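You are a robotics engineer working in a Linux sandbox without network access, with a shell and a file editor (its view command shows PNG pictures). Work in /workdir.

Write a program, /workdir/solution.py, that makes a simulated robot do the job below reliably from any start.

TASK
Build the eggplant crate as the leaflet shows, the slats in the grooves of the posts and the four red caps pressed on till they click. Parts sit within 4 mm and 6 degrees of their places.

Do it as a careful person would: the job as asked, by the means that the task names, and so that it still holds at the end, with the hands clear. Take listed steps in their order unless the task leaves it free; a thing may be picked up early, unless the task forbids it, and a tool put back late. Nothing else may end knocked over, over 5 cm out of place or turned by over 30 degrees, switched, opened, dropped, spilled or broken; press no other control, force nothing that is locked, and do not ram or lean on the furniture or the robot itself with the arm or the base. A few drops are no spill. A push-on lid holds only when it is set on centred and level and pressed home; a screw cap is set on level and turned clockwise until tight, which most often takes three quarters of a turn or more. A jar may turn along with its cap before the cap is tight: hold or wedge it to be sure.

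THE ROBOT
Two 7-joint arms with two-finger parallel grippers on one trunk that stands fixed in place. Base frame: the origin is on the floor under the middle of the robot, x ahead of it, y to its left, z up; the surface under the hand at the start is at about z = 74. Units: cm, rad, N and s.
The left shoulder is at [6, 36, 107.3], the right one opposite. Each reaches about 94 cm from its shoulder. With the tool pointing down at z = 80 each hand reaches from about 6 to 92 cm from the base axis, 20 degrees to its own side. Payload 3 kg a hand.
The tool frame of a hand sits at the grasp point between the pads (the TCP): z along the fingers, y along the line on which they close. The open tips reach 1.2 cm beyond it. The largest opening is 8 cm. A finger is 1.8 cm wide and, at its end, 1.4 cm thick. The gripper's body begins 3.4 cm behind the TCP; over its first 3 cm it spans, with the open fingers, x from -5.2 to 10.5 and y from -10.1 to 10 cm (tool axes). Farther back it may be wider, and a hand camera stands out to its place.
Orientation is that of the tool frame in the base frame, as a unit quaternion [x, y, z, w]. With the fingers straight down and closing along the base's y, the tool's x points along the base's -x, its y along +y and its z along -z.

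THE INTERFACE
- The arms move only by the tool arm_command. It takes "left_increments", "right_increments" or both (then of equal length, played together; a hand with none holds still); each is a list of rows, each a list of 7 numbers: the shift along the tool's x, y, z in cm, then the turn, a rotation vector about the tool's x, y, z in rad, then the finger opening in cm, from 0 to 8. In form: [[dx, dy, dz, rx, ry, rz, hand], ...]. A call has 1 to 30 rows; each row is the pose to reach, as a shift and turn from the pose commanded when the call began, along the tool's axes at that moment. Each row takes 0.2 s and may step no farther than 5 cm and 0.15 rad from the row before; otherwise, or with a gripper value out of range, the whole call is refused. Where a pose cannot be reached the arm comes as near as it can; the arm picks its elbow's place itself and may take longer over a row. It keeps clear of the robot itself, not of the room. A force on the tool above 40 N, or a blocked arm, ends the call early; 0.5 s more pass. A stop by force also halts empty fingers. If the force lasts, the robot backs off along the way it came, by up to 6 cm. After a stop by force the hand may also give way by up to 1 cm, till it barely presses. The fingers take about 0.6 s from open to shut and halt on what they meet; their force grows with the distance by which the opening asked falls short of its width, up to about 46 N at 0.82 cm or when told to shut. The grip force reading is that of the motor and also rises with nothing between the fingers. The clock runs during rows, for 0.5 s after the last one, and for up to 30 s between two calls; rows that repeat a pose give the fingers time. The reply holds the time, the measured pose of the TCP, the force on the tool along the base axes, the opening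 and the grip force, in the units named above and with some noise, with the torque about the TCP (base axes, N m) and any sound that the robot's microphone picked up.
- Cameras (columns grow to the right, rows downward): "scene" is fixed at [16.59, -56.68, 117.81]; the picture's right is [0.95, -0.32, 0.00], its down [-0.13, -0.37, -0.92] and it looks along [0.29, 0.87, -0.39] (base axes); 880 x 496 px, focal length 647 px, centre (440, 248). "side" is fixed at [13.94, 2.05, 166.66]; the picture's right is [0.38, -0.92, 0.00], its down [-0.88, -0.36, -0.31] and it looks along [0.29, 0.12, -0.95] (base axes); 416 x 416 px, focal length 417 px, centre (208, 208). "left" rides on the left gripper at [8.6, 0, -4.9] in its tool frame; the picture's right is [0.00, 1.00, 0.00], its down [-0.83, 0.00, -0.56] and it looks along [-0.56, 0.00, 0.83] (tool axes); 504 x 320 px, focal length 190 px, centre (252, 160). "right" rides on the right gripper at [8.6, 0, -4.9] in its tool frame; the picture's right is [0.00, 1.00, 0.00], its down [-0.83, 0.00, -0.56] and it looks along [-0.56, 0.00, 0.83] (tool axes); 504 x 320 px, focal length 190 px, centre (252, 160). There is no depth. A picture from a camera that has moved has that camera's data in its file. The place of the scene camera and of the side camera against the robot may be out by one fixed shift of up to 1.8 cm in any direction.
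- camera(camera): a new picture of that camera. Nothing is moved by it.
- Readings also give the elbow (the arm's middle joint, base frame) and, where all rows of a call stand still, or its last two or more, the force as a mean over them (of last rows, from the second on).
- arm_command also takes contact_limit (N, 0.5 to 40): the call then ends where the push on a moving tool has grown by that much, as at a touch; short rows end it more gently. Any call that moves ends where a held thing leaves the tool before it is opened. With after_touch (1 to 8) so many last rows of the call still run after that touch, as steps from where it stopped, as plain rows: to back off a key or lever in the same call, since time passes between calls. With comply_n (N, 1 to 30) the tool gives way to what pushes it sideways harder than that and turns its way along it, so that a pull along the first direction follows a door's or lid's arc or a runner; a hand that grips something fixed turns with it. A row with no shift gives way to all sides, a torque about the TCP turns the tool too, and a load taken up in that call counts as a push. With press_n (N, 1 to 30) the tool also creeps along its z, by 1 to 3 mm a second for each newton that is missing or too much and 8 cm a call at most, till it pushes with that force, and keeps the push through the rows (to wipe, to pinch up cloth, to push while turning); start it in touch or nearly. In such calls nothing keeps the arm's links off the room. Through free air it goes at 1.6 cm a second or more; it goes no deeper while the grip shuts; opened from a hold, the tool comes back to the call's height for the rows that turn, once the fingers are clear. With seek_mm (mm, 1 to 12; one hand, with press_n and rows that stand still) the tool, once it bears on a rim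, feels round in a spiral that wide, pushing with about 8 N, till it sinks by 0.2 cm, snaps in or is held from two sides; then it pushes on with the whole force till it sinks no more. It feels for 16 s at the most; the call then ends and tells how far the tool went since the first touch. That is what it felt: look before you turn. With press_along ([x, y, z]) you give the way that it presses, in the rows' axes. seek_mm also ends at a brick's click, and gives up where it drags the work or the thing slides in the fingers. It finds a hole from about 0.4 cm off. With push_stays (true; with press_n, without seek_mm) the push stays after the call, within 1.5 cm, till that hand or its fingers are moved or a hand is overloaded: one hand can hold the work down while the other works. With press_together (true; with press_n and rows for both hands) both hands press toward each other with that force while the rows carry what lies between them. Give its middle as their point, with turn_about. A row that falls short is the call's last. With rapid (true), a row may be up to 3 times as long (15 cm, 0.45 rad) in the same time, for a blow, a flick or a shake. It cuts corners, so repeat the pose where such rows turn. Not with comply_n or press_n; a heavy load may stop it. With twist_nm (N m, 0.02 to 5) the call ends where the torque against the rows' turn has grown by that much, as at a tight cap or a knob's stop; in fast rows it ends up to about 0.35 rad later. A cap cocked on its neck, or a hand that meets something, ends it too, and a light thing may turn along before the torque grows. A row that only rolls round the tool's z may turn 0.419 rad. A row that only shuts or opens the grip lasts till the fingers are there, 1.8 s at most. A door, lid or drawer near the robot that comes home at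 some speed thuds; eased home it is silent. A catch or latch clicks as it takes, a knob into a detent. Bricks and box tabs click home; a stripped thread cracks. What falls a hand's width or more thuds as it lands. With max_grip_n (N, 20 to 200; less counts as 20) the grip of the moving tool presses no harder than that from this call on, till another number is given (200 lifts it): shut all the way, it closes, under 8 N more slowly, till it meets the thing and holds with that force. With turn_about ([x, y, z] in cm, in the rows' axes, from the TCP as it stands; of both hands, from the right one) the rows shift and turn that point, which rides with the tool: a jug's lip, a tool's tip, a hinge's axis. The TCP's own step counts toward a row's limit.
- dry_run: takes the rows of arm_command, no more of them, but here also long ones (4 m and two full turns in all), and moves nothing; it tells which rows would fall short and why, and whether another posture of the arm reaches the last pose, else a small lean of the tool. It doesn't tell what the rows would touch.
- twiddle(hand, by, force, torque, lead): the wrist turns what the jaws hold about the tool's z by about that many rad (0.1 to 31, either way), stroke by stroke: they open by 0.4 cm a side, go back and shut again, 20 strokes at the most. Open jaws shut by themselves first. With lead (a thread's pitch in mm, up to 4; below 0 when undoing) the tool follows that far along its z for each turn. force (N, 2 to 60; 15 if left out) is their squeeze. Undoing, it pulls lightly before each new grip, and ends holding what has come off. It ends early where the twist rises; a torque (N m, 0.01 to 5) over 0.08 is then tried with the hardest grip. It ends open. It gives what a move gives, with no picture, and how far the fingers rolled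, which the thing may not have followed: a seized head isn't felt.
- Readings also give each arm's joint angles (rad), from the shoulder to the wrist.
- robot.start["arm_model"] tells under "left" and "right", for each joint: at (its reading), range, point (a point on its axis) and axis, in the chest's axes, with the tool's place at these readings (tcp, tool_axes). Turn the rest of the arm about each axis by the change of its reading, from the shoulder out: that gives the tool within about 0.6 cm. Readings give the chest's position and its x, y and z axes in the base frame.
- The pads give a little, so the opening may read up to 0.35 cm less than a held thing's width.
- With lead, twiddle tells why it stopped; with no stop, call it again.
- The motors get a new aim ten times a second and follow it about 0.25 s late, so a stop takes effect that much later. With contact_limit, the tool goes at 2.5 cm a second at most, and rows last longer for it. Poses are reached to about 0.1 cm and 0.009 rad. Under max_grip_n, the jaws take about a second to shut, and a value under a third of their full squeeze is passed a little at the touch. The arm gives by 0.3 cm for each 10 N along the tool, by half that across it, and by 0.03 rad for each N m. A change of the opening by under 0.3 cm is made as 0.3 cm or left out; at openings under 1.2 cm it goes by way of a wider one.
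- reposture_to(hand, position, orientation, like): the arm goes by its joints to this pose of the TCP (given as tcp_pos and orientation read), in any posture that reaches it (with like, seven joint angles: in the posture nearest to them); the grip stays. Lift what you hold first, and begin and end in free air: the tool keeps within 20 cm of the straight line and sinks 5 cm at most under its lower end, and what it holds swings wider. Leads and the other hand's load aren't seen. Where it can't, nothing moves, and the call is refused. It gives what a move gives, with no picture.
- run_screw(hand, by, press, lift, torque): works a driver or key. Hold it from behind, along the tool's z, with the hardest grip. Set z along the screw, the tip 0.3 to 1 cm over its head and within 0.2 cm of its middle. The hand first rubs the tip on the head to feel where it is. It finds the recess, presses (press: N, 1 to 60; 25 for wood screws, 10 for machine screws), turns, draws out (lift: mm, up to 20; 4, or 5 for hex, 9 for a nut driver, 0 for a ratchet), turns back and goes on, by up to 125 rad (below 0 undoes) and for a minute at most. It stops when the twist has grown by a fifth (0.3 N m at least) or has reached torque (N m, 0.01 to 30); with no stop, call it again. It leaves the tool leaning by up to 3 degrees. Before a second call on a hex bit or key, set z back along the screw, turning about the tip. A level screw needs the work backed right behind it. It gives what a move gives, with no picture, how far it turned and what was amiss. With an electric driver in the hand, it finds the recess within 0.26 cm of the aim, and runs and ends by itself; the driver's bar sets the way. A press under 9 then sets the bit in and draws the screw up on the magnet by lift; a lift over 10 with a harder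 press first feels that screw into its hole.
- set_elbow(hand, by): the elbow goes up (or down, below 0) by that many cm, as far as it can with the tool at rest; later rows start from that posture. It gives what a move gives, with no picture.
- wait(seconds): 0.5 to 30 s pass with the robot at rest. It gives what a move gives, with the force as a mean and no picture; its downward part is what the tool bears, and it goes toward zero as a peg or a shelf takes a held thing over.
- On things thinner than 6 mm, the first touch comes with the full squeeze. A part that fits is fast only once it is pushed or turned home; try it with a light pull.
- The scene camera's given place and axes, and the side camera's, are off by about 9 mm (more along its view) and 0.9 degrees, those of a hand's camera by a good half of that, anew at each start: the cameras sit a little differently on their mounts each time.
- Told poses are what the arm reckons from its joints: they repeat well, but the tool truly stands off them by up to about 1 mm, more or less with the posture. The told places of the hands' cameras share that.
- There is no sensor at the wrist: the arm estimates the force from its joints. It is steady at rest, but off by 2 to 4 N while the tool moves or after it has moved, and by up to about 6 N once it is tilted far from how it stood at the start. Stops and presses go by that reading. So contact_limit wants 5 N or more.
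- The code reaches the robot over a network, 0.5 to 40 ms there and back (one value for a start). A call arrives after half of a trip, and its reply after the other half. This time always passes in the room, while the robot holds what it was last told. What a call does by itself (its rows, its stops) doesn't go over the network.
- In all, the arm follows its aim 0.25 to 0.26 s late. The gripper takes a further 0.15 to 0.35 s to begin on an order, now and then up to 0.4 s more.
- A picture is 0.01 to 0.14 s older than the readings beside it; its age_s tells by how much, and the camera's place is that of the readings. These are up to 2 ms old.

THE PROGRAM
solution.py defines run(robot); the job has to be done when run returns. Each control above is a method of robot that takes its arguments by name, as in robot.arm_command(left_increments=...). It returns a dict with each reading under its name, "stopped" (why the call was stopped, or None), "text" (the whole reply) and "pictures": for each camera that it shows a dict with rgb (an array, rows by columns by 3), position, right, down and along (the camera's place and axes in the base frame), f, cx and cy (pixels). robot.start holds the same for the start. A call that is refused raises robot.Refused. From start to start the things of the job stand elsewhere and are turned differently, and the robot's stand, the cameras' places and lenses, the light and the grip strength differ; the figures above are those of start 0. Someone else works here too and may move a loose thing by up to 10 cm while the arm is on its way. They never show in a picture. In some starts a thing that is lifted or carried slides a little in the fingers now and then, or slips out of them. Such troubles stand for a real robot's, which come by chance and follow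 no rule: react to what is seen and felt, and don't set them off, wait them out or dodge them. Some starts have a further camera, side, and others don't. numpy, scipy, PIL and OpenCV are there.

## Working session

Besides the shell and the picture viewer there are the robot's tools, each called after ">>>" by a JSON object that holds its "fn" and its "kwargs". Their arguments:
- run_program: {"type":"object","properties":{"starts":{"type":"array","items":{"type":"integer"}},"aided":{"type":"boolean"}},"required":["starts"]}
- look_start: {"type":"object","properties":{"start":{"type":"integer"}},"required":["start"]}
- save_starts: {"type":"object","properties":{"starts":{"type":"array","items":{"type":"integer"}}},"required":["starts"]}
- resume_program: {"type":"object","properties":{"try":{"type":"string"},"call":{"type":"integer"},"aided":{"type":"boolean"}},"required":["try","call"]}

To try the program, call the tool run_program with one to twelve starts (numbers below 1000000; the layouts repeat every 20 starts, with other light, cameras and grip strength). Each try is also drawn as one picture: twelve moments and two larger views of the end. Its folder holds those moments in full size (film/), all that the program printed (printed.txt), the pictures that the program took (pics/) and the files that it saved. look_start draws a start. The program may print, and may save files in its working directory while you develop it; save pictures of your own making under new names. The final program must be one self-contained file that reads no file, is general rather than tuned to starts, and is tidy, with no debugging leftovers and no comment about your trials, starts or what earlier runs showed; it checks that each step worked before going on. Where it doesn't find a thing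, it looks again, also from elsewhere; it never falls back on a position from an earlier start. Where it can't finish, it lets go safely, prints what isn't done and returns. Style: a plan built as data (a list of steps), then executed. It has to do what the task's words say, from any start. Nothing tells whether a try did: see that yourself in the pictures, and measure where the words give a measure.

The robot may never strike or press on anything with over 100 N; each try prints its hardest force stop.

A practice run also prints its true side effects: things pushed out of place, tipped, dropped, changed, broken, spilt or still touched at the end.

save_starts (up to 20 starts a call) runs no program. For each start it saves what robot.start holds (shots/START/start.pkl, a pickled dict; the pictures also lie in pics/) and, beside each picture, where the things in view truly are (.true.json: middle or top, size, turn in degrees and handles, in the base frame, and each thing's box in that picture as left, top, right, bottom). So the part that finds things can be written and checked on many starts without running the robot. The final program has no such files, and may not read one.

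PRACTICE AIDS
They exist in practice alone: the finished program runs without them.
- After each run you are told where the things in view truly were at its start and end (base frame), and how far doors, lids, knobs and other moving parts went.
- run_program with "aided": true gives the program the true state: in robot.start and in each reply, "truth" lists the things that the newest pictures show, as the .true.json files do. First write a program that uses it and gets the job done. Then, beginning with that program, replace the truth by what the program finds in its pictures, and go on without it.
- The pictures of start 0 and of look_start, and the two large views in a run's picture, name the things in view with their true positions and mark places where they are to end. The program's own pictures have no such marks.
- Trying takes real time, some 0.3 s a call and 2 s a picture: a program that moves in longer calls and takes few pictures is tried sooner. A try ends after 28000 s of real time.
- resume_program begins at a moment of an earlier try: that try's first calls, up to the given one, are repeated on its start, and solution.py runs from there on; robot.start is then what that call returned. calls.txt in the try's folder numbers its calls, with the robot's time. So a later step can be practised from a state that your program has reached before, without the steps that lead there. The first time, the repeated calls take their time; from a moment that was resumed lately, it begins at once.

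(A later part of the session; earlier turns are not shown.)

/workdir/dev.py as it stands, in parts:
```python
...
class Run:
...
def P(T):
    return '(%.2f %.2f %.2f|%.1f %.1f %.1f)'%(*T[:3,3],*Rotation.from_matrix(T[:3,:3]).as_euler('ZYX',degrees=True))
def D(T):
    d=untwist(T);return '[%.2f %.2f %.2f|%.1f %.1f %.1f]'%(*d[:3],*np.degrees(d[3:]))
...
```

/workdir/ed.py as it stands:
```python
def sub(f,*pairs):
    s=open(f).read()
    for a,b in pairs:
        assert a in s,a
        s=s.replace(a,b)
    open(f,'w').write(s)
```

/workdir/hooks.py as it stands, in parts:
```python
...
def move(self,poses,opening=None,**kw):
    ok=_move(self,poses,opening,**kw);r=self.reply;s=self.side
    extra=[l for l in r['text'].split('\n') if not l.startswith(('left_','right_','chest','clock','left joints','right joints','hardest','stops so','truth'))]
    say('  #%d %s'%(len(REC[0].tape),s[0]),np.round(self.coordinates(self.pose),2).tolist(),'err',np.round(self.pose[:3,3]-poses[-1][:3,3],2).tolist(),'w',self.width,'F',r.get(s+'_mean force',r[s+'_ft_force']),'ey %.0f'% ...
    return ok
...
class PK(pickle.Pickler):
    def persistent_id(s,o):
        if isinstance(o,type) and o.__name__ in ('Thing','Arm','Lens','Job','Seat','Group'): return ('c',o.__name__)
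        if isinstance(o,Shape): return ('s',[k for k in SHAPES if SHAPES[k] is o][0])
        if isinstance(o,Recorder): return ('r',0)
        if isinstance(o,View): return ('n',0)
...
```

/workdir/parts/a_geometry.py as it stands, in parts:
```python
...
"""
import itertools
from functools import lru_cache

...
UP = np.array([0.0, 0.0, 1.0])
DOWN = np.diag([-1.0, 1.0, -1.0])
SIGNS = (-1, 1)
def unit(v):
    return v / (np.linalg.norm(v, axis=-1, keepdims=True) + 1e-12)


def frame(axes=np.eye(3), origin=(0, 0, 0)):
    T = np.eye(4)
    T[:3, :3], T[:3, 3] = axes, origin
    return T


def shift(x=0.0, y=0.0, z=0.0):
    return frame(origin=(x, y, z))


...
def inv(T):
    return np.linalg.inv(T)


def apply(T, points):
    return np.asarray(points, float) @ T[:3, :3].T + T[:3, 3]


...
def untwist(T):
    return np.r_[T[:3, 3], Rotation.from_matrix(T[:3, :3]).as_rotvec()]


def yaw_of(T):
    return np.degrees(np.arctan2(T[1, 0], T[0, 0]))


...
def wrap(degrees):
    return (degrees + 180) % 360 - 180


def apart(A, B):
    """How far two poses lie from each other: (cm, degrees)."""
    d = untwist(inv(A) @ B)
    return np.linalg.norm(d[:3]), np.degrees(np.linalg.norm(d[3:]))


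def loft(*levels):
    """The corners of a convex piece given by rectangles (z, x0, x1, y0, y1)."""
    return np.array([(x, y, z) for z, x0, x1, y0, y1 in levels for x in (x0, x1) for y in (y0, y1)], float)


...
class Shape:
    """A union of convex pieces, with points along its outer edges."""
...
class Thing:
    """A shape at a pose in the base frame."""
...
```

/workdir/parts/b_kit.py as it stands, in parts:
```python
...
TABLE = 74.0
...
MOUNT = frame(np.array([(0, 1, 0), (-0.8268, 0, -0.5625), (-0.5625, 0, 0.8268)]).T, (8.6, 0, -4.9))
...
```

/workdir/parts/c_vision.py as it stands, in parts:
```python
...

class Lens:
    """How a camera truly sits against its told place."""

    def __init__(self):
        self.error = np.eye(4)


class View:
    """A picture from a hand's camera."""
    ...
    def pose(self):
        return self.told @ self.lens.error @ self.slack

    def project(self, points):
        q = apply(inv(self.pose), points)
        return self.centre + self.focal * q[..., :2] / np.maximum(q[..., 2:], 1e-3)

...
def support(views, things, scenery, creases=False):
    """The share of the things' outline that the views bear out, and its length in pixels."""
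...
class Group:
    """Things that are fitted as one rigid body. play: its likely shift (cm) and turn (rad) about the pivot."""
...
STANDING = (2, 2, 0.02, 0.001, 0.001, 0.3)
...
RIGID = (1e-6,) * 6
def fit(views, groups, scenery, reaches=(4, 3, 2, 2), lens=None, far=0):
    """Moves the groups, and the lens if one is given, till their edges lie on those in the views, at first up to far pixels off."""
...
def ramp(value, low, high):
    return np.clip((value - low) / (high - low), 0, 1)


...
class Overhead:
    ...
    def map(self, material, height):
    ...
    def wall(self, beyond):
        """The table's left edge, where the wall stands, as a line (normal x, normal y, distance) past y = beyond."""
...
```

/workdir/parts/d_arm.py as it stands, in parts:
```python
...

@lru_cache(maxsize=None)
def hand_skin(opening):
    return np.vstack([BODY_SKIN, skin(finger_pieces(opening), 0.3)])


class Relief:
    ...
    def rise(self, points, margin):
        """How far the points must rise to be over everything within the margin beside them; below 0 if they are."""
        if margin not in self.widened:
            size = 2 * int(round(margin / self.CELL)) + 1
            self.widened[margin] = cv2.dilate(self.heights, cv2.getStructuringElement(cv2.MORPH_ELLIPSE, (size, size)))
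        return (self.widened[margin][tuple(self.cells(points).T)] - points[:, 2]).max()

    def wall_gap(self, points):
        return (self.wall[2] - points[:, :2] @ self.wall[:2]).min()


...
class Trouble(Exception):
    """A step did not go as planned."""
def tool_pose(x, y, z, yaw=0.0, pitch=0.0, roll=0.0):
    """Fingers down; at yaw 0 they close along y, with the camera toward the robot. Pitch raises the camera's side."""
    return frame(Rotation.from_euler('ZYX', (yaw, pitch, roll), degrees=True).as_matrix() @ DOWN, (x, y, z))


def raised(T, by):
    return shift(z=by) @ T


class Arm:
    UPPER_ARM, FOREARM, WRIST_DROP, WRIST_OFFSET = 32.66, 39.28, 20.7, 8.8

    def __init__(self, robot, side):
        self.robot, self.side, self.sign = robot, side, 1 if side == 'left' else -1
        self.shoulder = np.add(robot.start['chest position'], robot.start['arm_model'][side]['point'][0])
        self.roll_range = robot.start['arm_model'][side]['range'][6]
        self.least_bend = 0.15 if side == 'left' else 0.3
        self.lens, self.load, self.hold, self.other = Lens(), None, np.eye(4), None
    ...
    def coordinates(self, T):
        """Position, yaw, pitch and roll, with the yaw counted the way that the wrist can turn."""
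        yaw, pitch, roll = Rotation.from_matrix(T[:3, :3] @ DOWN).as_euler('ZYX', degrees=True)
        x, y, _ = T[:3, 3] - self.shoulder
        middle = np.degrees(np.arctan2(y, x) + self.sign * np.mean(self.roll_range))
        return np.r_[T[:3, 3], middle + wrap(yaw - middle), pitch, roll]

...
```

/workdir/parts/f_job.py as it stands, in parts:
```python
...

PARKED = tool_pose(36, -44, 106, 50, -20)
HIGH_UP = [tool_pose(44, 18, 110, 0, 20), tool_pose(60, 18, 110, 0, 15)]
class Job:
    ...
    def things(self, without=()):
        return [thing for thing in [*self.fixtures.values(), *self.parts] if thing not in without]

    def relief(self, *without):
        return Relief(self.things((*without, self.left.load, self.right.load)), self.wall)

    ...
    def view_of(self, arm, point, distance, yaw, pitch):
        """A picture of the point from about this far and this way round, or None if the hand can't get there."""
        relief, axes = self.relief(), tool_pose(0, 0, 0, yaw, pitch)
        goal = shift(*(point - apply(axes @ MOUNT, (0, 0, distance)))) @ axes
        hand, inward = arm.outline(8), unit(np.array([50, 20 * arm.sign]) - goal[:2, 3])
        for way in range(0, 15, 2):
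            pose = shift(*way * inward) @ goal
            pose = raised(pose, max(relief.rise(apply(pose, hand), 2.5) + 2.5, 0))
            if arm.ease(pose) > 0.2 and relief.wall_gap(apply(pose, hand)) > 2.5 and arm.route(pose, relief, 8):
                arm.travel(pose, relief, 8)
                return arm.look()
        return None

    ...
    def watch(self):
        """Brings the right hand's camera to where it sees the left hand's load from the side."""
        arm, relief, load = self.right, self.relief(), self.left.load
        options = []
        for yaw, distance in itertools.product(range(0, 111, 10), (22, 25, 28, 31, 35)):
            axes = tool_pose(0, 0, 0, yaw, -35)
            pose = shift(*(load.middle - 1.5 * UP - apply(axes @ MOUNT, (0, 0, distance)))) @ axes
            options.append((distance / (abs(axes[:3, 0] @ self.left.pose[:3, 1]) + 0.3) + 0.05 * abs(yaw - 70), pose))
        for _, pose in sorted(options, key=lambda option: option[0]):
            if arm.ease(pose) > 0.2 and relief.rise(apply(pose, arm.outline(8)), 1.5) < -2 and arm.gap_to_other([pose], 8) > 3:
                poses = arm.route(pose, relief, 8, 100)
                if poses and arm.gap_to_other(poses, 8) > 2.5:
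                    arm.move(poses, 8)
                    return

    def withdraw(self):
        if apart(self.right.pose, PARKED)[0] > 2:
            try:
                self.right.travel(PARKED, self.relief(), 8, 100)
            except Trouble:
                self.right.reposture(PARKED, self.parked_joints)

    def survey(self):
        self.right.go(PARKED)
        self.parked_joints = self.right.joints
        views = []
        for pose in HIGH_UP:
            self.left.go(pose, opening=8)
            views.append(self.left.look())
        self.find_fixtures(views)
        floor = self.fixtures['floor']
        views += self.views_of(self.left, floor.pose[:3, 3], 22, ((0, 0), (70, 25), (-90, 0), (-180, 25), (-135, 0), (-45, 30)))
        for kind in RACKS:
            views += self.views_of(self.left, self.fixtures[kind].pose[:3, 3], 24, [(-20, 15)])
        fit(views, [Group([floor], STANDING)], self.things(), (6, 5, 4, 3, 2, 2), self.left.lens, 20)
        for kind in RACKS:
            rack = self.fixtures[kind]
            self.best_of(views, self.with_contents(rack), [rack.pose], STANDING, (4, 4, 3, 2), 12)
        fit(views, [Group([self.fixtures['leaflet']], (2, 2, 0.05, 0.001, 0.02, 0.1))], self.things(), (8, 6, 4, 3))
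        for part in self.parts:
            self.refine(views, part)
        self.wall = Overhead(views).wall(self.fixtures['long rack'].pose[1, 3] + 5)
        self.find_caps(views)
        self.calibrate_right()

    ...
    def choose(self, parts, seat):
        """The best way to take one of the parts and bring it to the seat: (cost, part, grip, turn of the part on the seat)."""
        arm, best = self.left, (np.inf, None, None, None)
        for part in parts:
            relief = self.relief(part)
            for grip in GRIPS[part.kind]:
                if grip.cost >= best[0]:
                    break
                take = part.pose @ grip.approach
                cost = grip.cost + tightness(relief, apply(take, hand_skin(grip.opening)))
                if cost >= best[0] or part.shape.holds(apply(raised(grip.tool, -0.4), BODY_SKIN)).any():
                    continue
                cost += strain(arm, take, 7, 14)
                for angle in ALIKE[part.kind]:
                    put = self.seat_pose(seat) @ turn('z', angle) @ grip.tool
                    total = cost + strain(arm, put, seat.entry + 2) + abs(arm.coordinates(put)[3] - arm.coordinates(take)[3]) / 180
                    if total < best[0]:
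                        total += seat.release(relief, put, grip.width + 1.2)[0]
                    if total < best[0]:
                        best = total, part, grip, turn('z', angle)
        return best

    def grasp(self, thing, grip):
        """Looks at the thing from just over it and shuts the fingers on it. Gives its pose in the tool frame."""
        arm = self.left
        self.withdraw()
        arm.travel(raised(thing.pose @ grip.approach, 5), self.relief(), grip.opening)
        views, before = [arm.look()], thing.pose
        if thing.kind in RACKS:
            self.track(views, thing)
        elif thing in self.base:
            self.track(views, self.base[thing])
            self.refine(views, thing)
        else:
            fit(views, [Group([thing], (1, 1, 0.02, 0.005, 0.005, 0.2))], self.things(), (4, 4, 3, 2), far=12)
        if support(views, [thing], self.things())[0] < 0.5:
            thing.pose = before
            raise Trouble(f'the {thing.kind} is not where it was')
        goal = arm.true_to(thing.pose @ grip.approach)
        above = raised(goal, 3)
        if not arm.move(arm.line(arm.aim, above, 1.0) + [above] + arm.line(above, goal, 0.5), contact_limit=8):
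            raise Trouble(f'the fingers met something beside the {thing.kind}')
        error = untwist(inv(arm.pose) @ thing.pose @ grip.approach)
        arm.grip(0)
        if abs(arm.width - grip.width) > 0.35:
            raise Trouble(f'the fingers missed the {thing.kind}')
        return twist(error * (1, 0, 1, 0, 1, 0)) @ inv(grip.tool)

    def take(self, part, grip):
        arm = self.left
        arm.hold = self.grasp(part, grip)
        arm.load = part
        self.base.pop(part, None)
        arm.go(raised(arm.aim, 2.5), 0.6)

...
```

View /workdir/v/a.png

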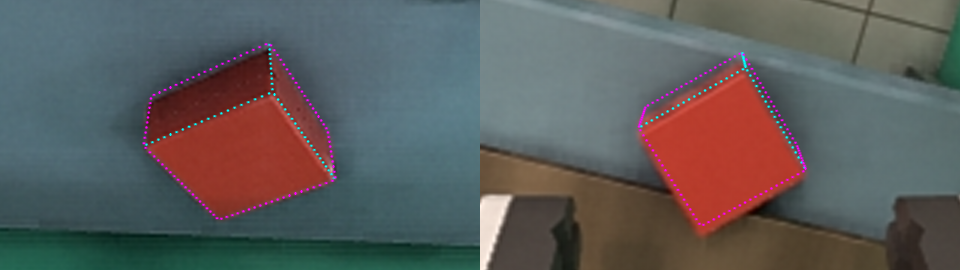

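```bash
cd /workdir; python - <<'E'
from ed import sub
s=open('parts/d_arm.py').read()
a=s.index("class Arm:")
head=s[:a]
new='''def coordinates(T):
    """A tool's position, its turn about the upright, and its lean as a level rotation vector."""
    axis = np.cross(-UP, T[:3, 2])
    lean = unit(axis) * np.arctan2(np.linalg.norm(axis), -T[2, 2])
    return np.r_[T[:3, 3], yaw_of(Rotation.from_rotvec(-lean).as_matrix() @ T[:3, :3] @ DOWN), np.degrees(lean[:2])]


def pose_at(c):
    return frame(Rotation.from_rotvec((*c[4:], 0), degrees=True).as_matrix(), c[:3]) @ tool_pose(0, 0, 0, c[3])


def spaced(stops, step):
    """Coordinates on straight lines through the stops, no more than step and 8 degrees apart."""
    moves = np.diff(stops, axis=0)
    rows = np.maximum(np.linalg.norm(moves[:, :3], axis=1) / step, (abs(moves[:, 3]) + np.linalg.norm(moves[:, 4:], axis=1)) / 8)
    rows = np.r_[0, np.cumsum(rows + 1e-6)]
    marks = np.linspace(0, rows[-1], int(rows[-1]) + 2)
    return np.array([np.interp(marks, rows, column) for column in np.transpose(stops)]).T


def line(start, goal, step=4.0):
    a, b = coordinates(start), coordinates(goal)
    b[3] = a[3] + wrap(b[3] - a[3])
    return [pose_at(c) for c in spaced([a, b], step)[1:]]


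def arch(heights):
    """The lowest arch over a row of heights."""
    k = np.arange(len(heights))
    corners = sorted(i for i in ConvexHull(np.c_[[*k, 0, k[-1]], [*heights, 0, 0]]).vertices if i < len(k))
    return np.interp(k, corners, np.take(heights, corners))


class Chain:
    """An arm's joints, to foresee how they will follow the tool."""

    def __init__(self, start, side):
        model, chest = start['arm_model'][side], frame(np.transpose(start['chest axes']), start['chest position'])
        self.zero, (self.low, self.high) = np.array(model['at']), np.transpose(model['range'])
        self.points, self.axes = apply(chest, model['point']), unit(model['axis'] @ chest[:3, :3].T)
        self.tool = chest @ frame(np.transpose(model['tool_axes']), model['tcp'])

    def stand(self, joints):
        """The tool's pose, the elbow's place, and how the tool shifts (m) and turns with each joint."""
        T, points, axes = np.eye(4), [], []
        for R, point, axis in zip(Rotation.from_rotvec(self.axes * (joints - self.zero)[:, None]).as_matrix(), self.points, self.axes):
            points.append(apply(T, point))
            axes.append(T[:3, :3] @ axis)
            T = T @ frame(R, point - R @ point)
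        T = T @ self.tool
        return T, points[3], np.c_[np.cross(axes, T[:3, 3] - points) / 100, axes].T

    def reach(self, joints, goal):
        """The nearest joint angles that bring the tool to the goal."""
        for _ in range(2):
            T, _, slopes = self.stand(joints)
            miss = np.r_[(goal - T)[:3, 3] / 100, untwist(goal @ inv(T))[3:]]
            joints = joints + slopes.T @ np.linalg.solve(slopes @ slopes.T + 1e-5 * np.eye(6), miss)
        return joints

    def comfort(self, joints, wall):
        """1 or more in an easy posture, 0 near a joint's end, with the wrist straight, or with the elbow near the wall."""
        gap = wall[2] - self.stand(joints)[1][:2] @ wall[:2]
        return min((np.minimum(joints - self.low, self.high - joints).min() - 0.04) / 0.2, (joints[3] - 0.55) / 0.2,
                   (abs(joints[5]) - 0.08) / 0.2, (gap - 12.2) / 3)

    def least_comfort(self, joints, poses, wall):
        """The least comfort on the way through the poses, not counting the way out of an awkward start."""
        start, least = self.comfort(joints, wall), 1.0
        for T in poses:
            joints = self.reach(joints, T)
            now = self.comfort(joints, wall)
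            start = max(start, min(now, 1.0))
            least = min(least, now if now < start - 0.1 or T is poses[-1] else 1.0)
            if least < 0:
                break
        return least

    def swings(self, joints):
        """Ways to swing the elbow with the tool at rest, as lists of postures, the shortest first."""
        tool, _, slopes = self.stand(joints)
        ways = {sign: ([joints], sign * np.linalg.svd(slopes)[2][-1]) for sign in SIGNS}
        yield []
        for count, sign in itertools.product(range(1, 9), SIGNS):
            postures, before = ways[sign]
            way = np.linalg.svd(self.stand(postures[-1])[2])[2][-1]
            way = way * np.sign(way @ before)
            ways[sign] = postures + [self.reach(postures[-1] + 0.3 * way, tool)], way
            if count % 2 == 0 and (np.clip(ways[sign][0], self.low, self.high) == ways[sign][0]).all():
                yield ways[sign][0][1:]


class Arm:
    UPPER_ARM, FOREARM, WRIST_DROP, WRIST_OFFSET = 32.66, 39.28, 20.7, 8.8

    def __init__(self, robot, side):
        self.robot, self.side, self.sign = robot, side, 1 if side == 'left' else -1
        self.chain, self.lens = Chain(robot.start, side), Lens()
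        self.load, self.hold, self.other = None, np.eye(4), None
        self.read(robot.start)
        self.aim, self.opening, self.heard = self.pose, min(self.width, 8.0), ''

    def read(self, reply):
        self.reply, self.width = reply, reply[self.side + '_grip_width']
        self.elbow, self.joints = np.array(reply[self.side + '_elbow']), np.array(reply[self.side + '_joint angles'])
        self.pose = frame(Rotation.from_quat(reply[self.side + '_orientation']).as_matrix(), reply[self.side + '_tcp_pos'])
        self.carry()
        if self.load and ('left the tool' in reply['text'] or self.width < 0.3):
            lost, self.load, self.aim = self.load, None, self.pose
            raise Trouble(f'the {lost.kind} slipped out of the fingers')

    def carry(self):
        if self.load:
            self.load.pose = self.pose @ self.hold

    @property
    def hand(self):
        return Thing('hand', self.pose, hand_shape(round(self.width, 1)))

    def look(self):
        view = View(self.robot.camera(camera=self.side)['pictures'][self.side], self.lens, self.width, self.other.hand)
        self.pose = view.tool
        self.carry()
        return view

    def ease(self, T):
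        """A quick guess at how well the arm gets to this pose with its elbow up: 1 with ease, 0 at its limit."""
        z = T[:3, 2]
        hub = T[:3, 3] - self.WRIST_DROP * z - self.chain.points[0]
        forearm = hub * (1, 1, 0)
        for _ in range(3):
            outward = unit(forearm - (forearm @ z) * z)
            wrist = hub - self.WRIST_OFFSET * outward
            reach, way = np.linalg.norm(wrist), unit(wrist)
            dip = np.arccos(np.clip((reach ** 2 + self.FOREARM ** 2 - self.UPPER_ARM ** 2) / (2 * reach * self.FOREARM), -1, 1)) + 0.21
            forearm = way * np.cos(dip) - unit(UP - way[2] * way) * np.sin(dip)
        low, high = self.chain.low[6], self.chain.high[6]
        roll = self.sign * np.arctan2(-outward @ T[:3, 1], -outward @ T[:3, 0])
        spare = (high - low) / 2 - abs((roll - (low + high) / 2 + np.pi) % (2 * np.pi) - np.pi)
        return min((reach - 22.0) / 4, (70.5 - reach) / 4, (np.arccos(forearm @ z) - 0.2) / 0.3, (spare - 0.2) / 0.5, 1.0)

    def move(self, poses, opening=None, **options):
        """Goes through the poses. False if the arm stopped short."""
        self.opening, self.heard = self.opening if opening is None else opening, ''
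        poses = list(poses) + [poses[-1]] * 2
        while poses:
            count = 28 if len(poses) > 30 else 30
            batch, poses = poses[:count], poses[count:]
            rows = [[*map(float, untwist(inv(self.aim) @ T)), float(self.opening)] for T in batch]
            self.read(self.robot.arm_command(**{self.side + '_increments': rows}, **options))
            self.heard += ' '.join(text for text in self.reply['text'].splitlines() if text.startswith('heard'))
            distance, angle = apart(batch[-1], self.pose)
            short = self.reply['stopped'] or 'out of reach' in self.reply['text']
            self.aim = self.pose if short or (not poses and (distance > 0.3 or angle > 1.0)) else batch[-1]
            if short:
                return False
        return True

    def go(self, goal, step=4.0, **options):
        return self.move(line(self.aim, goal, step), **options)

    def reposture(self, goal, joints):
        position, orientation = goal[:3, 3].tolist(), Rotation.from_matrix(goal[:3, :3]).as_quat().tolist()
        self.read(self.robot.reposture_to(hand=self.side, position=position, orientation=orientation, like=joints.tolist()))
        self.aim = self.pose

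    def true_to(self, goal):
        """The pose to ask for so that the tool, lagging as it does now, ends at the goal."""
        return goal @ inv(self.pose) @ self.aim

    def grip(self, opening):
        self.move([self.aim] * 3, opening)

    def outline(self, opening):
        """Points on the hand and on its load, in the tool frame."""
        if self.load:
            return np.vstack([hand_skin(round(self.width, 1)), apply(self.hold, self.load.shape.points)])
        return hand_skin(round(max(opening, self.width), 1))

    def gap_to_other(self, poses, opening):
        """How near this hand comes to the other hand, or to its forearm, at these poses."""
        other, points = self.other, self.outline(opening)[::7]
        points = np.vstack([apply(T, points) for T in poses])
        hand = cKDTree(apply(other.pose, other.outline(other.width)[::3])).query(points, distance_upper_bound=6)[0]
        forearm = cKDTree(np.linspace(apply(other.pose, (0, 0, -self.WRIST_DROP)), other.elbow, 20)).query(points)[0]
        return min(hand.min(), forearm.min() - 9)

    def paths(self, goal, ways):
        """Coordinates from here to the goal by each of the ways (lists of x, y), turning early or late and either way round."""
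        a, b = coordinates(self.aim), coordinates(goal)
        angle = wrap(b[3] - a[3])
        for stops, (begin, end), by in itertools.product(ways, ((0, 1), (0.3, 1), (0, 0.6), (0.45, 0.55)), (angle, angle - 360 * np.sign(angle))):
            if self.chain.low[6] - 1.5 < self.joints[6] + self.sign * np.radians(by) < self.chain.high[6] + 1.5:
                corners = np.array([a[:2], *stops, b[:2]])
                along = np.r_[0, np.cumsum(np.linalg.norm(np.diff(corners, axis=0), axis=1) + 1e-3)]
                marks = np.union1d(along / along[-1], (begin, end))
                places = [np.interp(marks * along[-1], along, column) for column in corners.T] + [a[2] + marks * (b[2] - a[2])]
                turns = a[3:] + np.outer(ramp(marks, begin, end), np.r_[by, b[4:] - a[4:]])
                yield spaced(np.c_[np.transpose(places), turns], 1.5)

    def route(self, goal, relief, opening, cruise=TABLE, ways=(), onward=0.0):
        """A way to the goal, just over everything, from which the arm can go on downward: (lift, elbow swing, poses) or None."""
        points, step = self.outline(opening), 2.0 if self.load else 3.5
        gap = min(1.0, *(relief.wall_gap(apply(T, points)) - 0.1 for T in (self.aim, goal)))
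        best = (0.0, None)
        for path in self.paths(goal, [*ways, [], [(48, 20 * self.sign)]]):
            outlines = [apply(pose_at(c), points) for c in path]
            if min(relief.wall_gap(outline) for outline in outlines) < gap:
                continue
            path[:, 2] = arch([max(cruise, c[2] + max(relief.rise(outline, 1.5) + 1.5, 0)) for c, outline in zip(path, outlines)])
            top, *poses = (pose_at(c) for c in spaced(path, step))
            lift = line(self.aim, top, step) + [top]
            poses += [poses[-1]] + line(poses[-1], goal, step)
            joints = self.joints
            for T in lift:
                joints = self.chain.reach(joints, T)
            for swing in self.chain.swings(joints):
                comfort = self.chain.least_comfort([joints, *swing][-1], poses + line(goal, raised(goal, -onward)), relief.wall)
                if comfort > best[0]:
                    best = comfort + 0.15, (lift, swing, poses)
                if best[0] > 0.75:
                    break
            if best[0] > 0.4:
                break
        return best[1]

    def follow(self, route, opening=None):
        lift, swing, poses = route
        if swing and self.move(lift, opening):
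            for joints in swing:
                self.reposture(lift[-1], joints)
            lift = lift[-1:]
        if self.reply['stopped'] and swing or not self.move(lift + poses, opening):
            raise Trouble(f'the {self.side} hand stopped on its way')

    def travel(self, goal, relief, opening=None, **wishes):
        route = self.route(goal, relief, self.opening if opening is None else opening, **wishes)
        if route is None:
            raise Trouble(f'the {self.side} hand has no free way')
        self.follow(route, opening)
'''
open('parts/d_arm.py','w').write(head+new)
sub('parts/d_arm.py',("""        if swing and self.move(lift, opening):
            for joints in swing:
                self.reposture(lift[-1], joints)
            lift = lift[-1:]
        if self.reply['stopped'] and swing or not self.move(lift + poses, opening):
            raise Trouble(f'the {self.side} hand stopped on its way')
""","""        arrived = self.move(lift if swing else lift + poses, opening)
        if swing and arrived:
            for joints in swing:
                self.reposture(lift[-1], joints)
            arrived = self.move(lift[-1:] + poses)
        if not arrived:
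            raise Trouble(f'the {self.side} hand stopped on its way')
"""))
sub('parts/b_kit.py',("""@lru_cache(maxsize=None)
def hand_shape(opening):""","""def pad_shape():
    \"\"\"The dark pads of the open fingers as the hand's camera sees them, without their rounded inner edges.\"\"\"
    shape = Shape([loft((-0.55, -0.9, 0.9, 4 * side, 4.87 * side), (0.96, -0.9, 0.9, 4 * side, 4.96 * side)) for side in SIGNS], 0.15)
    shape.step = shape.step * (abs(shape.points[:, 1]) > 4.25)
    return shape


@lru_cache(maxsize=None)
def hand_shape(opening):"""))
sub('parts/c_vision.py',("""    def project(self, points):""","""    def of_pads(self):
        \"\"\"The same picture as a view of PADS alone.\"\"\"
        view = copy.copy(self)
        view.told, view.slack, view.hands = PADS.pose @ MOUNT, np.eye(4), []
        return view

    def project(self, points):"""),
("class Lens:","PADS = Thing('pads', shift(z=1000), pad_shape())\n\n\nclass Lens:"))
sub('parts/a_geometry.py',("import itertools\n","import copy\nimport itertools\n"))
sub('parts/f_job.py',("arm.line(","line("),("arm.coordinates(put)[3] - arm.coordinates(take)[3]","wrap(coordinates(put)[3] - coordinates(take)[3])"),
("PARKED = tool_pose(36, -44, 106, 50, -20)","PARKED = tool_pose(42, -42, 106, 50, -10)"),
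("""            if arm.ease(pose) > 0.2 and relief.wall_gap(apply(pose, hand)) > 2.5 and arm.route(pose, relief, 8):
                arm.travel(pose, relief, 8)
""","""            route = arm.ease(pose) > 0.2 and relief.wall_gap(apply(pose, hand)) > 2.5 and arm.route(pose, relief, 8)
            if route:
                arm.follow(route, 8)
"""),
("""                poses = arm.route(pose, relief, 8, 100)
                if poses and arm.gap_to_other(poses, 8) > 2.5:
                    arm.move(poses, 8)
""","""                route = arm.route(pose, relief, 8)
                if route and arm.gap_to_other(route[2], 8) > 2.5:
                    arm.follow(route, 8)
"""),
("self.right.travel(PARKED, self.relief(), 8, 100)","self.right.travel(PARKED, self.relief(), 8)"),
("""(6, 5, 4, 3, 2, 2), self.left.lens, 20)
""","""(6, 5, 4, 3), self.left.lens, 20)
        fit(views + [view.of_pads() for view in views], [Group([floor], STANDING), Group([PADS], RIGID)], self.things(), (5, 4, 3, 2, 2), self.left.lens)
"""))
sub('hooks.py',("np.round(self.coordinates(self.pose),2).tolist()","P(frame(self.pose[:3,:3]@DOWN,self.pose[:3,3]))"),("'Lens','Job'","'Lens','Chain','Job'"))
E
python build.py; cat > t23.py <<'E'
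from dev import *
for n in ('014_start6','014_start2','014_start0','014_start11','013_start8'):
    r=Run(n);L=Lens();ks=[k for k in r.calls if r.snaps[k]['side']=='left'][:11];old=[s for k,s in sorted(r.snaps.items()) if s['side']=='left'][-1]['lens'];L.error=old.copy()
    V=[r.view(k,L) for k in ks if r.snaps[k]['width']>7.9];T=r.view([k for k in r.calls if r.snaps[k]['side']=='right'][0]).things;fl=T[0]
    s0=support(V,[fl],T)[0];PV=[v.of_pads() for v in V];p0=support(PV,[PADS],[],True)[0];f0=fl.pose
    t=time.time();fit(V+PV,[Group([fl],STANDING),Group([PADS],RIGID)],T,(5,4,3,2,2),L)
    print(n,len(V),D(old),D(L.error),'floor %.2f->%.2f pads %.2f->%.2f'%(s0,support(V,[fl],T)[0],p0,support(PV,[PADS],[],True)[0]),D(inv(f0)@fl.pose),'%.0fs'%(time.time()-t),D(np.mean([v.slack for v in PV],0)))
E
python t23.py
```

```text
014_start6 10 [0.19 -0.21 -1.09|-0.3 -0.2 -0.2] [0.03 -0.28 -1.15|-0.3 -0.2 -0.2] floor 0.71->0.91 pads 0.57->0.87 [-0.18 0.09 0.02|-0.0 0.0 -0.0] 1s [-0.00 0.00 -0.01|-0.0 -0.0 -0.0]
014_start2 10 [-0.01 0.04 -0.67|-0.3 0.2 -0.5] [-0.01 0.05 -0.73|-0.3 0.2 -0.4] floor 0.86->0.87 pads 0.65->0.87 [0.01 -0.00 0.03|-0.0 -0.0 -0.0] 1s [0.00 0.00 -0.01|-0.0 0.0 0.0]
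014_start0 11 [0.01 -0.37 1.19|0.1 0.6 0.4] [-0.03 -0.38 1.21|0.1 0.6 0.4] floor 0.87->0.87 pads 0.65->0.84 [-0.02 0.01 -0.01|-0.0 -0.0 0.0] 1s [-0.00 -0.00 0.00|0.0 -0.0 -0.0]
014_start11 10 [0.12 0.26 0.63|-0.3 0.1 -0.2] [0.15 0.29 0.61|-0.3 0.1 -0.2] floor 0.87->0.88 pads 0.67->0.88 [0.03 -0.02 0.02|-0.0 0.0 0.0] 1s [-0.00 0.00 -0.01|-0.0 0.0 0.0]
013_start8 11 [-0.38 0.10 0.56|-0.2 -0.4 0.4] [-0.38 0.09 0.55|-0.2 -0.4 0.4] floor 0.84->0.84 pads 0.86->0.83 [-0.00 -0.00 0.01|0.0 0.0 -0.0] 1s [0.00 -0.00 -0.01|-0.0 0.0 0.0]
```

```bash
cd /workdir; ls; wc -l parts/*.py; ls runs
```

```text
base_exp.py
build.py
core.py
dev.py
ed.py
fix3.pkl
hooks.py
lg.py
lg.sh
log.txt
mksnap.py
mont.py
old_job.py
parts
pics
replay.py
runs
shots
sm.py
smoke.py
solution.py
src
start0
t1.py
t10.py
t11.py
t12.py
t13.py
t14.py
t15.py
t16.py
t17.py
t18.py
t19.py
t2.py
t20.py
t21.py
t22.py
t23.py
t3.py
t4.py
t5.py
t6.py
t7.py
t8.py
t9.py
v
  152 parts/a_geometry.py
  114 parts/b_kit.py
  308 parts/c_vision.py
  317 parts/d_arm.py
   98 parts/e_plan.py
  406 parts/f_job.py
 1395 total
002_start0
003_start0
004_start0
005_start3
006_start20
006_start21
006_start22
006_start24
006_start25
006_start26
006_start27
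006_start28
006_start29
006_start3
007_start3
008_start0
009_start2
010_start9
011_start7
011_start8
011_start9
012_start7
012_start8
012_start9
013_start7
013_start8
013_start9
014_start0
014_start1
014_start10
014_start11
014_start12
014_start13
014_start2
014_start3
014_start4
014_start5
014_start6
014_start7
```

```bash
cd /workdir; cat parts/a_geometry.py parts/b_kit.py
```

```text
"""Builds the eggplant crate: floor, posts, two rings of slats, divider, caps.

Lengths are in cm, angles in degrees unless a name says otherwise. A pose is a 4 x 4 matrix.
"""
import copy
import itertools
from functools import lru_cache

import cv2
import numpy as np
from scipy.ndimage import gaussian_filter1d
from scipy.spatial import ConvexHull, cKDTree
from scipy.spatial.transform import Rotation


# ------------------------------------------------------------------ geometry

UP = np.array([0.0, 0.0, 1.0])
DOWN = np.diag([-1.0, 1.0, -1.0])
SIGNS = (-1, 1)


def unit(v):
    return v / (np.linalg.norm(v, axis=-1, keepdims=True) + 1e-12)


def frame(axes=np.eye(3), origin=(0, 0, 0)):
    T = np.eye(4)
    T[:3, :3], T[:3, 3] = axes, origin
    return T


def shift(x=0.0, y=0.0, z=0.0):
    return frame(origin=(x, y, z))


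def turn(axis, degrees):
    return frame(Rotation.from_euler(axis, degrees, degrees=True).as_matrix())


def upright(x, y, z, yaw=0.0):
    return shift(x, y, z) @ turn('z', yaw)


def inv(T):
    return np.linalg.inv(T)


def apply(T, points):
    return np.asarray(points, float) @ T[:3, :3].T + T[:3, 3]


def twist(v):
    return frame(Rotation.from_rotvec(v[3:]).as_matrix(), v[:3])


def untwist(T):
    return np.r_[T[:3, 3], Rotation.from_matrix(T[:3, :3]).as_rotvec()]


def yaw_of(T):
    return np.degrees(np.arctan2(T[1, 0], T[0, 0]))


def lean_of(T):
    return np.degrees(np.arccos(np.clip(T[2, 2], -1, 1)))


def wrap(degrees):
    return (degrees + 180) % 360 - 180


def apart(A, B):
    """How far two poses lie from each other: (cm, degrees)."""
    d = untwist(inv(A) @ B)
    return np.linalg.norm(d[:3]), np.degrees(np.linalg.norm(d[3:]))


def loft(*levels):
    """The corners of a convex piece given by rectangles (z, x0, x1, y0, y1)."""
    return np.array([(x, y, z) for z, x0, x1, y0, y1 in levels for x in (x0, x1) for y in (y0, y1)], float)


def box(x0, x1, y0, y1, z0, z1):
    return loft((z0, x0, x1, y0, y1), (z1, x0, x1, y0, y1))


def hull_planes(piece):
    planes = ConvexHull(piece).equations
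    return planes[np.unique(planes.round(5) + 0.0, axis=0, return_index=True)[1]]


class Shape:
    """A union of convex pieces, with points along its outer edges."""

    def __init__(self, pieces, spacing=0.25):
        self.pieces = [np.asarray(piece, float) for piece in pieces]
        self.faces = [hull_planes(piece) for piece in self.pieces]
        self.planes = np.vstack(self.faces)
        self.first = np.cumsum([0] + [len(planes) for planes in self.faces[:-1]])
        self.corners = np.vstack(self.pieces)
        self.middle = (self.corners.min(0) + self.corners.max(0)) / 2
        self.radius = np.linalg.norm(self.corners - self.middle, axis=1).max()
        rows = np.vstack([self._sample(number, *edge, spacing) for number, edge in enumerate(self._edges())])
        self.points, self.tangents, self.face_a, self.face_b = (rows[:, k:k + 3] for k in (0, 3, 6, 9))
        self.step, self.from_end, self.edge = rows[:, 12], rows[:, 13], rows[:, 14].astype(int)

    def _edges(self):
        for piece, planes in zip(self.pieces, self.faces):
            on = abs(piece @ planes[:, :3].T + planes[:, 3]) < 1e-4
            for a, b in itertools.combinations(range(len(planes)), 2):
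                ends = piece[on[:, a] & on[:, b]]
                if len(ends) >= 2:
                    along = ends @ np.cross(planes[a, :3], planes[b, :3])
                    yield ends[along.argmin()], ends[along.argmax()], planes[a, :3], planes[b, :3]

    def _sample(self, number, start, end, a, b, spacing):
        length, tangent = np.linalg.norm(end - start), unit(end - start)
        count = int(round(length / spacing))
        along = (np.arange(count) + 0.5) * length / max(count, 1)
        points = start + np.outer(along, tangent)
        free = ~self.holds(points + 0.02 * (np.cross(a, tangent) + a)) & ~self.holds(points + 0.02 * (np.cross(tangent, b) + b))
        same = np.tile(np.r_[tangent, a, b, length / max(count, 1)], (count, 1))
        return np.c_[points, same, np.minimum(along, length - along), np.full(count, number)][free]

    def holds(self, points):
        depth = points @ self.planes[:, :3].T + self.planes[:, 3]
        return (np.maximum.reduceat(depth, self.first, axis=1) < 0).any(1)

    def hides(self, eye, points, grown=-0.002):
        """Which of the points this shape covers when seen from eye, all in the shape's frame."""
        rays, to_middle = unit(points - eye), self.middle - eye
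        near = to_middle @ to_middle - (rays @ to_middle) ** 2 < (self.radius + 0.3) ** 2
        hidden = np.zeros(len(points), bool)
        if near.any():
            rate = (points[near] - eye) @ self.planes[:, :3].T
            t = -(self.planes[:, :3] @ eye + self.planes[:, 3] - grown) / np.where(rate == 0, 1e-12, rate)
            enter = np.maximum.reduceat(np.where(rate < 0, t, 0), self.first, axis=1)
            leave = np.minimum.reduceat(np.where(rate >= 0, t, 1), self.first, axis=1)
            hidden[near] = (np.maximum(enter, 0) < np.minimum(leave, 1)).any(1)
        return hidden


class Thing:
    """A shape at a pose in the base frame."""

    def __init__(self, kind, pose, shape=None):
        self.kind, self.pose, self.shape = kind, pose, shape or SHAPES[kind]

    @property
    def middle(self):
        return apply(self.pose, self.shape.middle)


# ------------------------------------------------------------------ the kit and the hand

TABLE = 74.0
DECK = 1.8                              # top of the crate's floor
CORNER = (9.5, 6.2)                     # the sockets, from the floor's middle
POST_HEIGHT, TENON, SLAT_HEIGHT, DIVIDER_HEIGHT, CAP_HEIGHT, CAP_DEPTH = 9.7, 1.5, 4.4, 8.2, 1.55, 0.8
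LONG, SHORT = 17.8, 11.2
RACK_BED, RACK_PITCH = 0.8, 3.4


def floor_shape(socket=0.73):
    x, y = CORNER
    pieces = [box(-8.1, 8.1, -2.2, 2.2, 0, DECK)]
    for a in SIGNS:
        pieces += [box(a * 8.1, a * 10.9, socket - y, y - socket, 0, DECK), box(-8.1, 8.1, a * 3.0, a * 7.4, 0, DECK),
                   box(a * 0.5, a * 1.23, -4.95, 4.95, DECK, 3.2)]
        for b in SIGNS:
            beside = b * (y - socket), b * (y + socket), 0, DECK
            pieces += [box(a * 8.1, a * 10.9, b * (y + socket), b * 7.6, 0, DECK),
                       box(a * 8.1, a * (x - socket), *beside), box(a * (x + socket), a * 10.9, *beside)]
    return Shape(pieces)


def post_shape(groove=0.4, tenon=0.665, bevel=0.12):
    """Origin in the middle of the shoulder; the grooves face +x and +y."""
    def lip(x0, x1, y0, y1):
        return loft((0, x0, x1, y0, y1), (POST_HEIGHT - 0.28, x0, x1, y0, y1),
                    (POST_HEIGHT, x0 + bevel, x1 - bevel, y0 + bevel, y1 - bevel))
    tip = tenon - bevel
    return Shape([box(-1.2, 0.5, -1.2, 0.5, 0, POST_HEIGHT),
                  lip(0.38, 1.2, -1.2, -groove), lip(-1.2, -groove, 0.38, 1.2), lip(groove, 1.2, groove, 1.2),
                  loft((0, -tenon, tenon, -tenon, tenon), (0.3 - TENON, -tenon, tenon, -tenon, tenon), (-TENON, -tip, tip, -tip, tip))])


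def board(x0, x1, height, bevel=0.08):
    whole, slim = (x0, x1, -0.35, 0.35), (x0 + bevel, x1 - bevel, bevel - 0.35, 0.35 - bevel)
    return loft((0, *slim), (0.3, *whole), (height - 0.3, *whole), (height, *slim))


def slat_shape(length):
    """Origin in the middle of the foot, x along the slat."""
    end = length / 2
    return Shape([box(1.6 - end, end - 1.6, -0.35, 0.35, 0.5, SLAT_HEIGHT - 0.5),
                  board(-end, 1.6 - end, SLAT_HEIGHT), board(end - 1.6, end, SLAT_HEIGHT)])


def rack_slots(count):
    return [RACK_PITCH * ((count - 1) / 2 - k) for k in range(count)]


def rack_shape(length, count):
    end, side = length / 2, RACK_PITCH * count / 2 - 0.1
    cuts = [side] + [y + d for y in rack_slots(count) for d in (0.5, -0.5)] + [-side]
    return Shape([box(-end - 0.35, end + 0.35, -side, side, 0, 0.62)] +
                 [box(a * (end - 1.3), a * (end - 0.3), y0, y1, 0.62, 2.07) for a in SIGNS for y0, y1 in zip(cuts[::2], cuts[1::2])])


SHAPES = {
    'floor': floor_shape(),
    'post': post_shape(),
    'long slat': slat_shape(LONG),
    'short slat': slat_shape(SHORT),
    'divider': Shape([board(-5.67, 5.67, DIVIDER_HEIGHT, 0.06)]),
    'cap': Shape([box(-1.53, 1.53, -1.53, 1.53, 0, CAP_HEIGHT)], 0.15),
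    'post rack': Shape([box(-2.3, 2.3, -10.8, 10.8, 0, 1.95), box(-8.05, -2.3, -10.8, 10.8, 0, 0.4)]),
    'long rack': rack_shape(LONG, 4),
    'short rack': rack_shape(SHORT, 5),
    'leaflet': Shape([apply(shift(z=0.55) @ turn('y', 30), box(0, 0.15, -20.9, 20.9, 0, 30.3))], 0.5),
}

# What each rack holds when it is full, and where.
RACKS = {
    'long rack': [('long slat', shift(0, y, RACK_BED)) for y in rack_slots(4)],
    'short rack': [(kind, shift(0, y, RACK_BED)) for kind, y in zip(['short slat'] * 4 + ['divider'], rack_slots(5))],
    'post rack': [('post', shift(0, y, 1.95)) for y in (8.1, 2.7, -2.7, -8.1)],
}

# The hand camera on its mount, in the tool frame.
MOUNT = frame(np.array([(0, 1, 0), (-0.8268, 0, -0.5625), (-0.5625, 0, 0.8268)]).T, (8.6, 0, -4.9))

HAND_BODY = [
    loft((-3.4, -1.7, 1.7, -9.4, 9.4), (-4.5, -2.0, 2.0, -10.3, 10.1), (-9.0, -3.2, 3.2, -10.3, 10.2), (-12.5, -3.2, 3.2, -9.5, 10.2)),
    box(-5.25, -2.0, -1.7, 1.7, -8.2, -4.5),                                            # box on its back
    np.array([(x, y, z) for x, z in ((9.25, -4.8), (11.1, -7.2), (9.2, -8.6), (7.4, -6.1)) for y in (-1.25, 1.25)]),    # camera
    np.array([(x, y, z) for x, z in ((2.5, -9.0), (8.0, -6.7), (8.4, -7.7), (2.9, -10.0)) for y in (-0.5, 0.5)]),       # its stalk
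    box(-6.0, 5.0, -9.3, 5.0, -16.0, -10.7), box(-6.0, 6.0, -6.0, 6.0, -27.0, -16.0),   # wrist
]


def finger_pieces(opening):
    half = opening / 2
    return [piece * (1, side, 1) for side in SIGNS for piece in (
        box(-0.9, 0.9, half, half + 1.4, -0.7, 1.2),
        loft((-0.6, -0.95, 0.95, half + 0.5, half + 1.45), (-2.3, -1.05, 1.05, half + 0.3, half + 2.55),
             (-3.5, -1.05, 1.05, half + 0.3, half + 2.55)))]


@lru_cache(maxsize=None)
def finger_shape(opening):
    return Shape(finger_pieces(opening), 1.0)


def pad_shape():
    """The dark pads of the open fingers as the hand's camera sees them, without their rounded inner edges."""
    shape = Shape([loft((-0.55, -0.9, 0.9, 4 * side, 4.87 * side), (0.96, -0.9, 0.9, 4 * side, 4.96 * side)) for side in SIGNS], 0.15)
    shape.step = shape.step * (abs(shape.points[:, 1]) > 4.25)
    return shape


@lru_cache(maxsize=None)
def hand_shape(opening):
    return Shape(HAND_BODY + finger_pieces(opening), 3.0)
```

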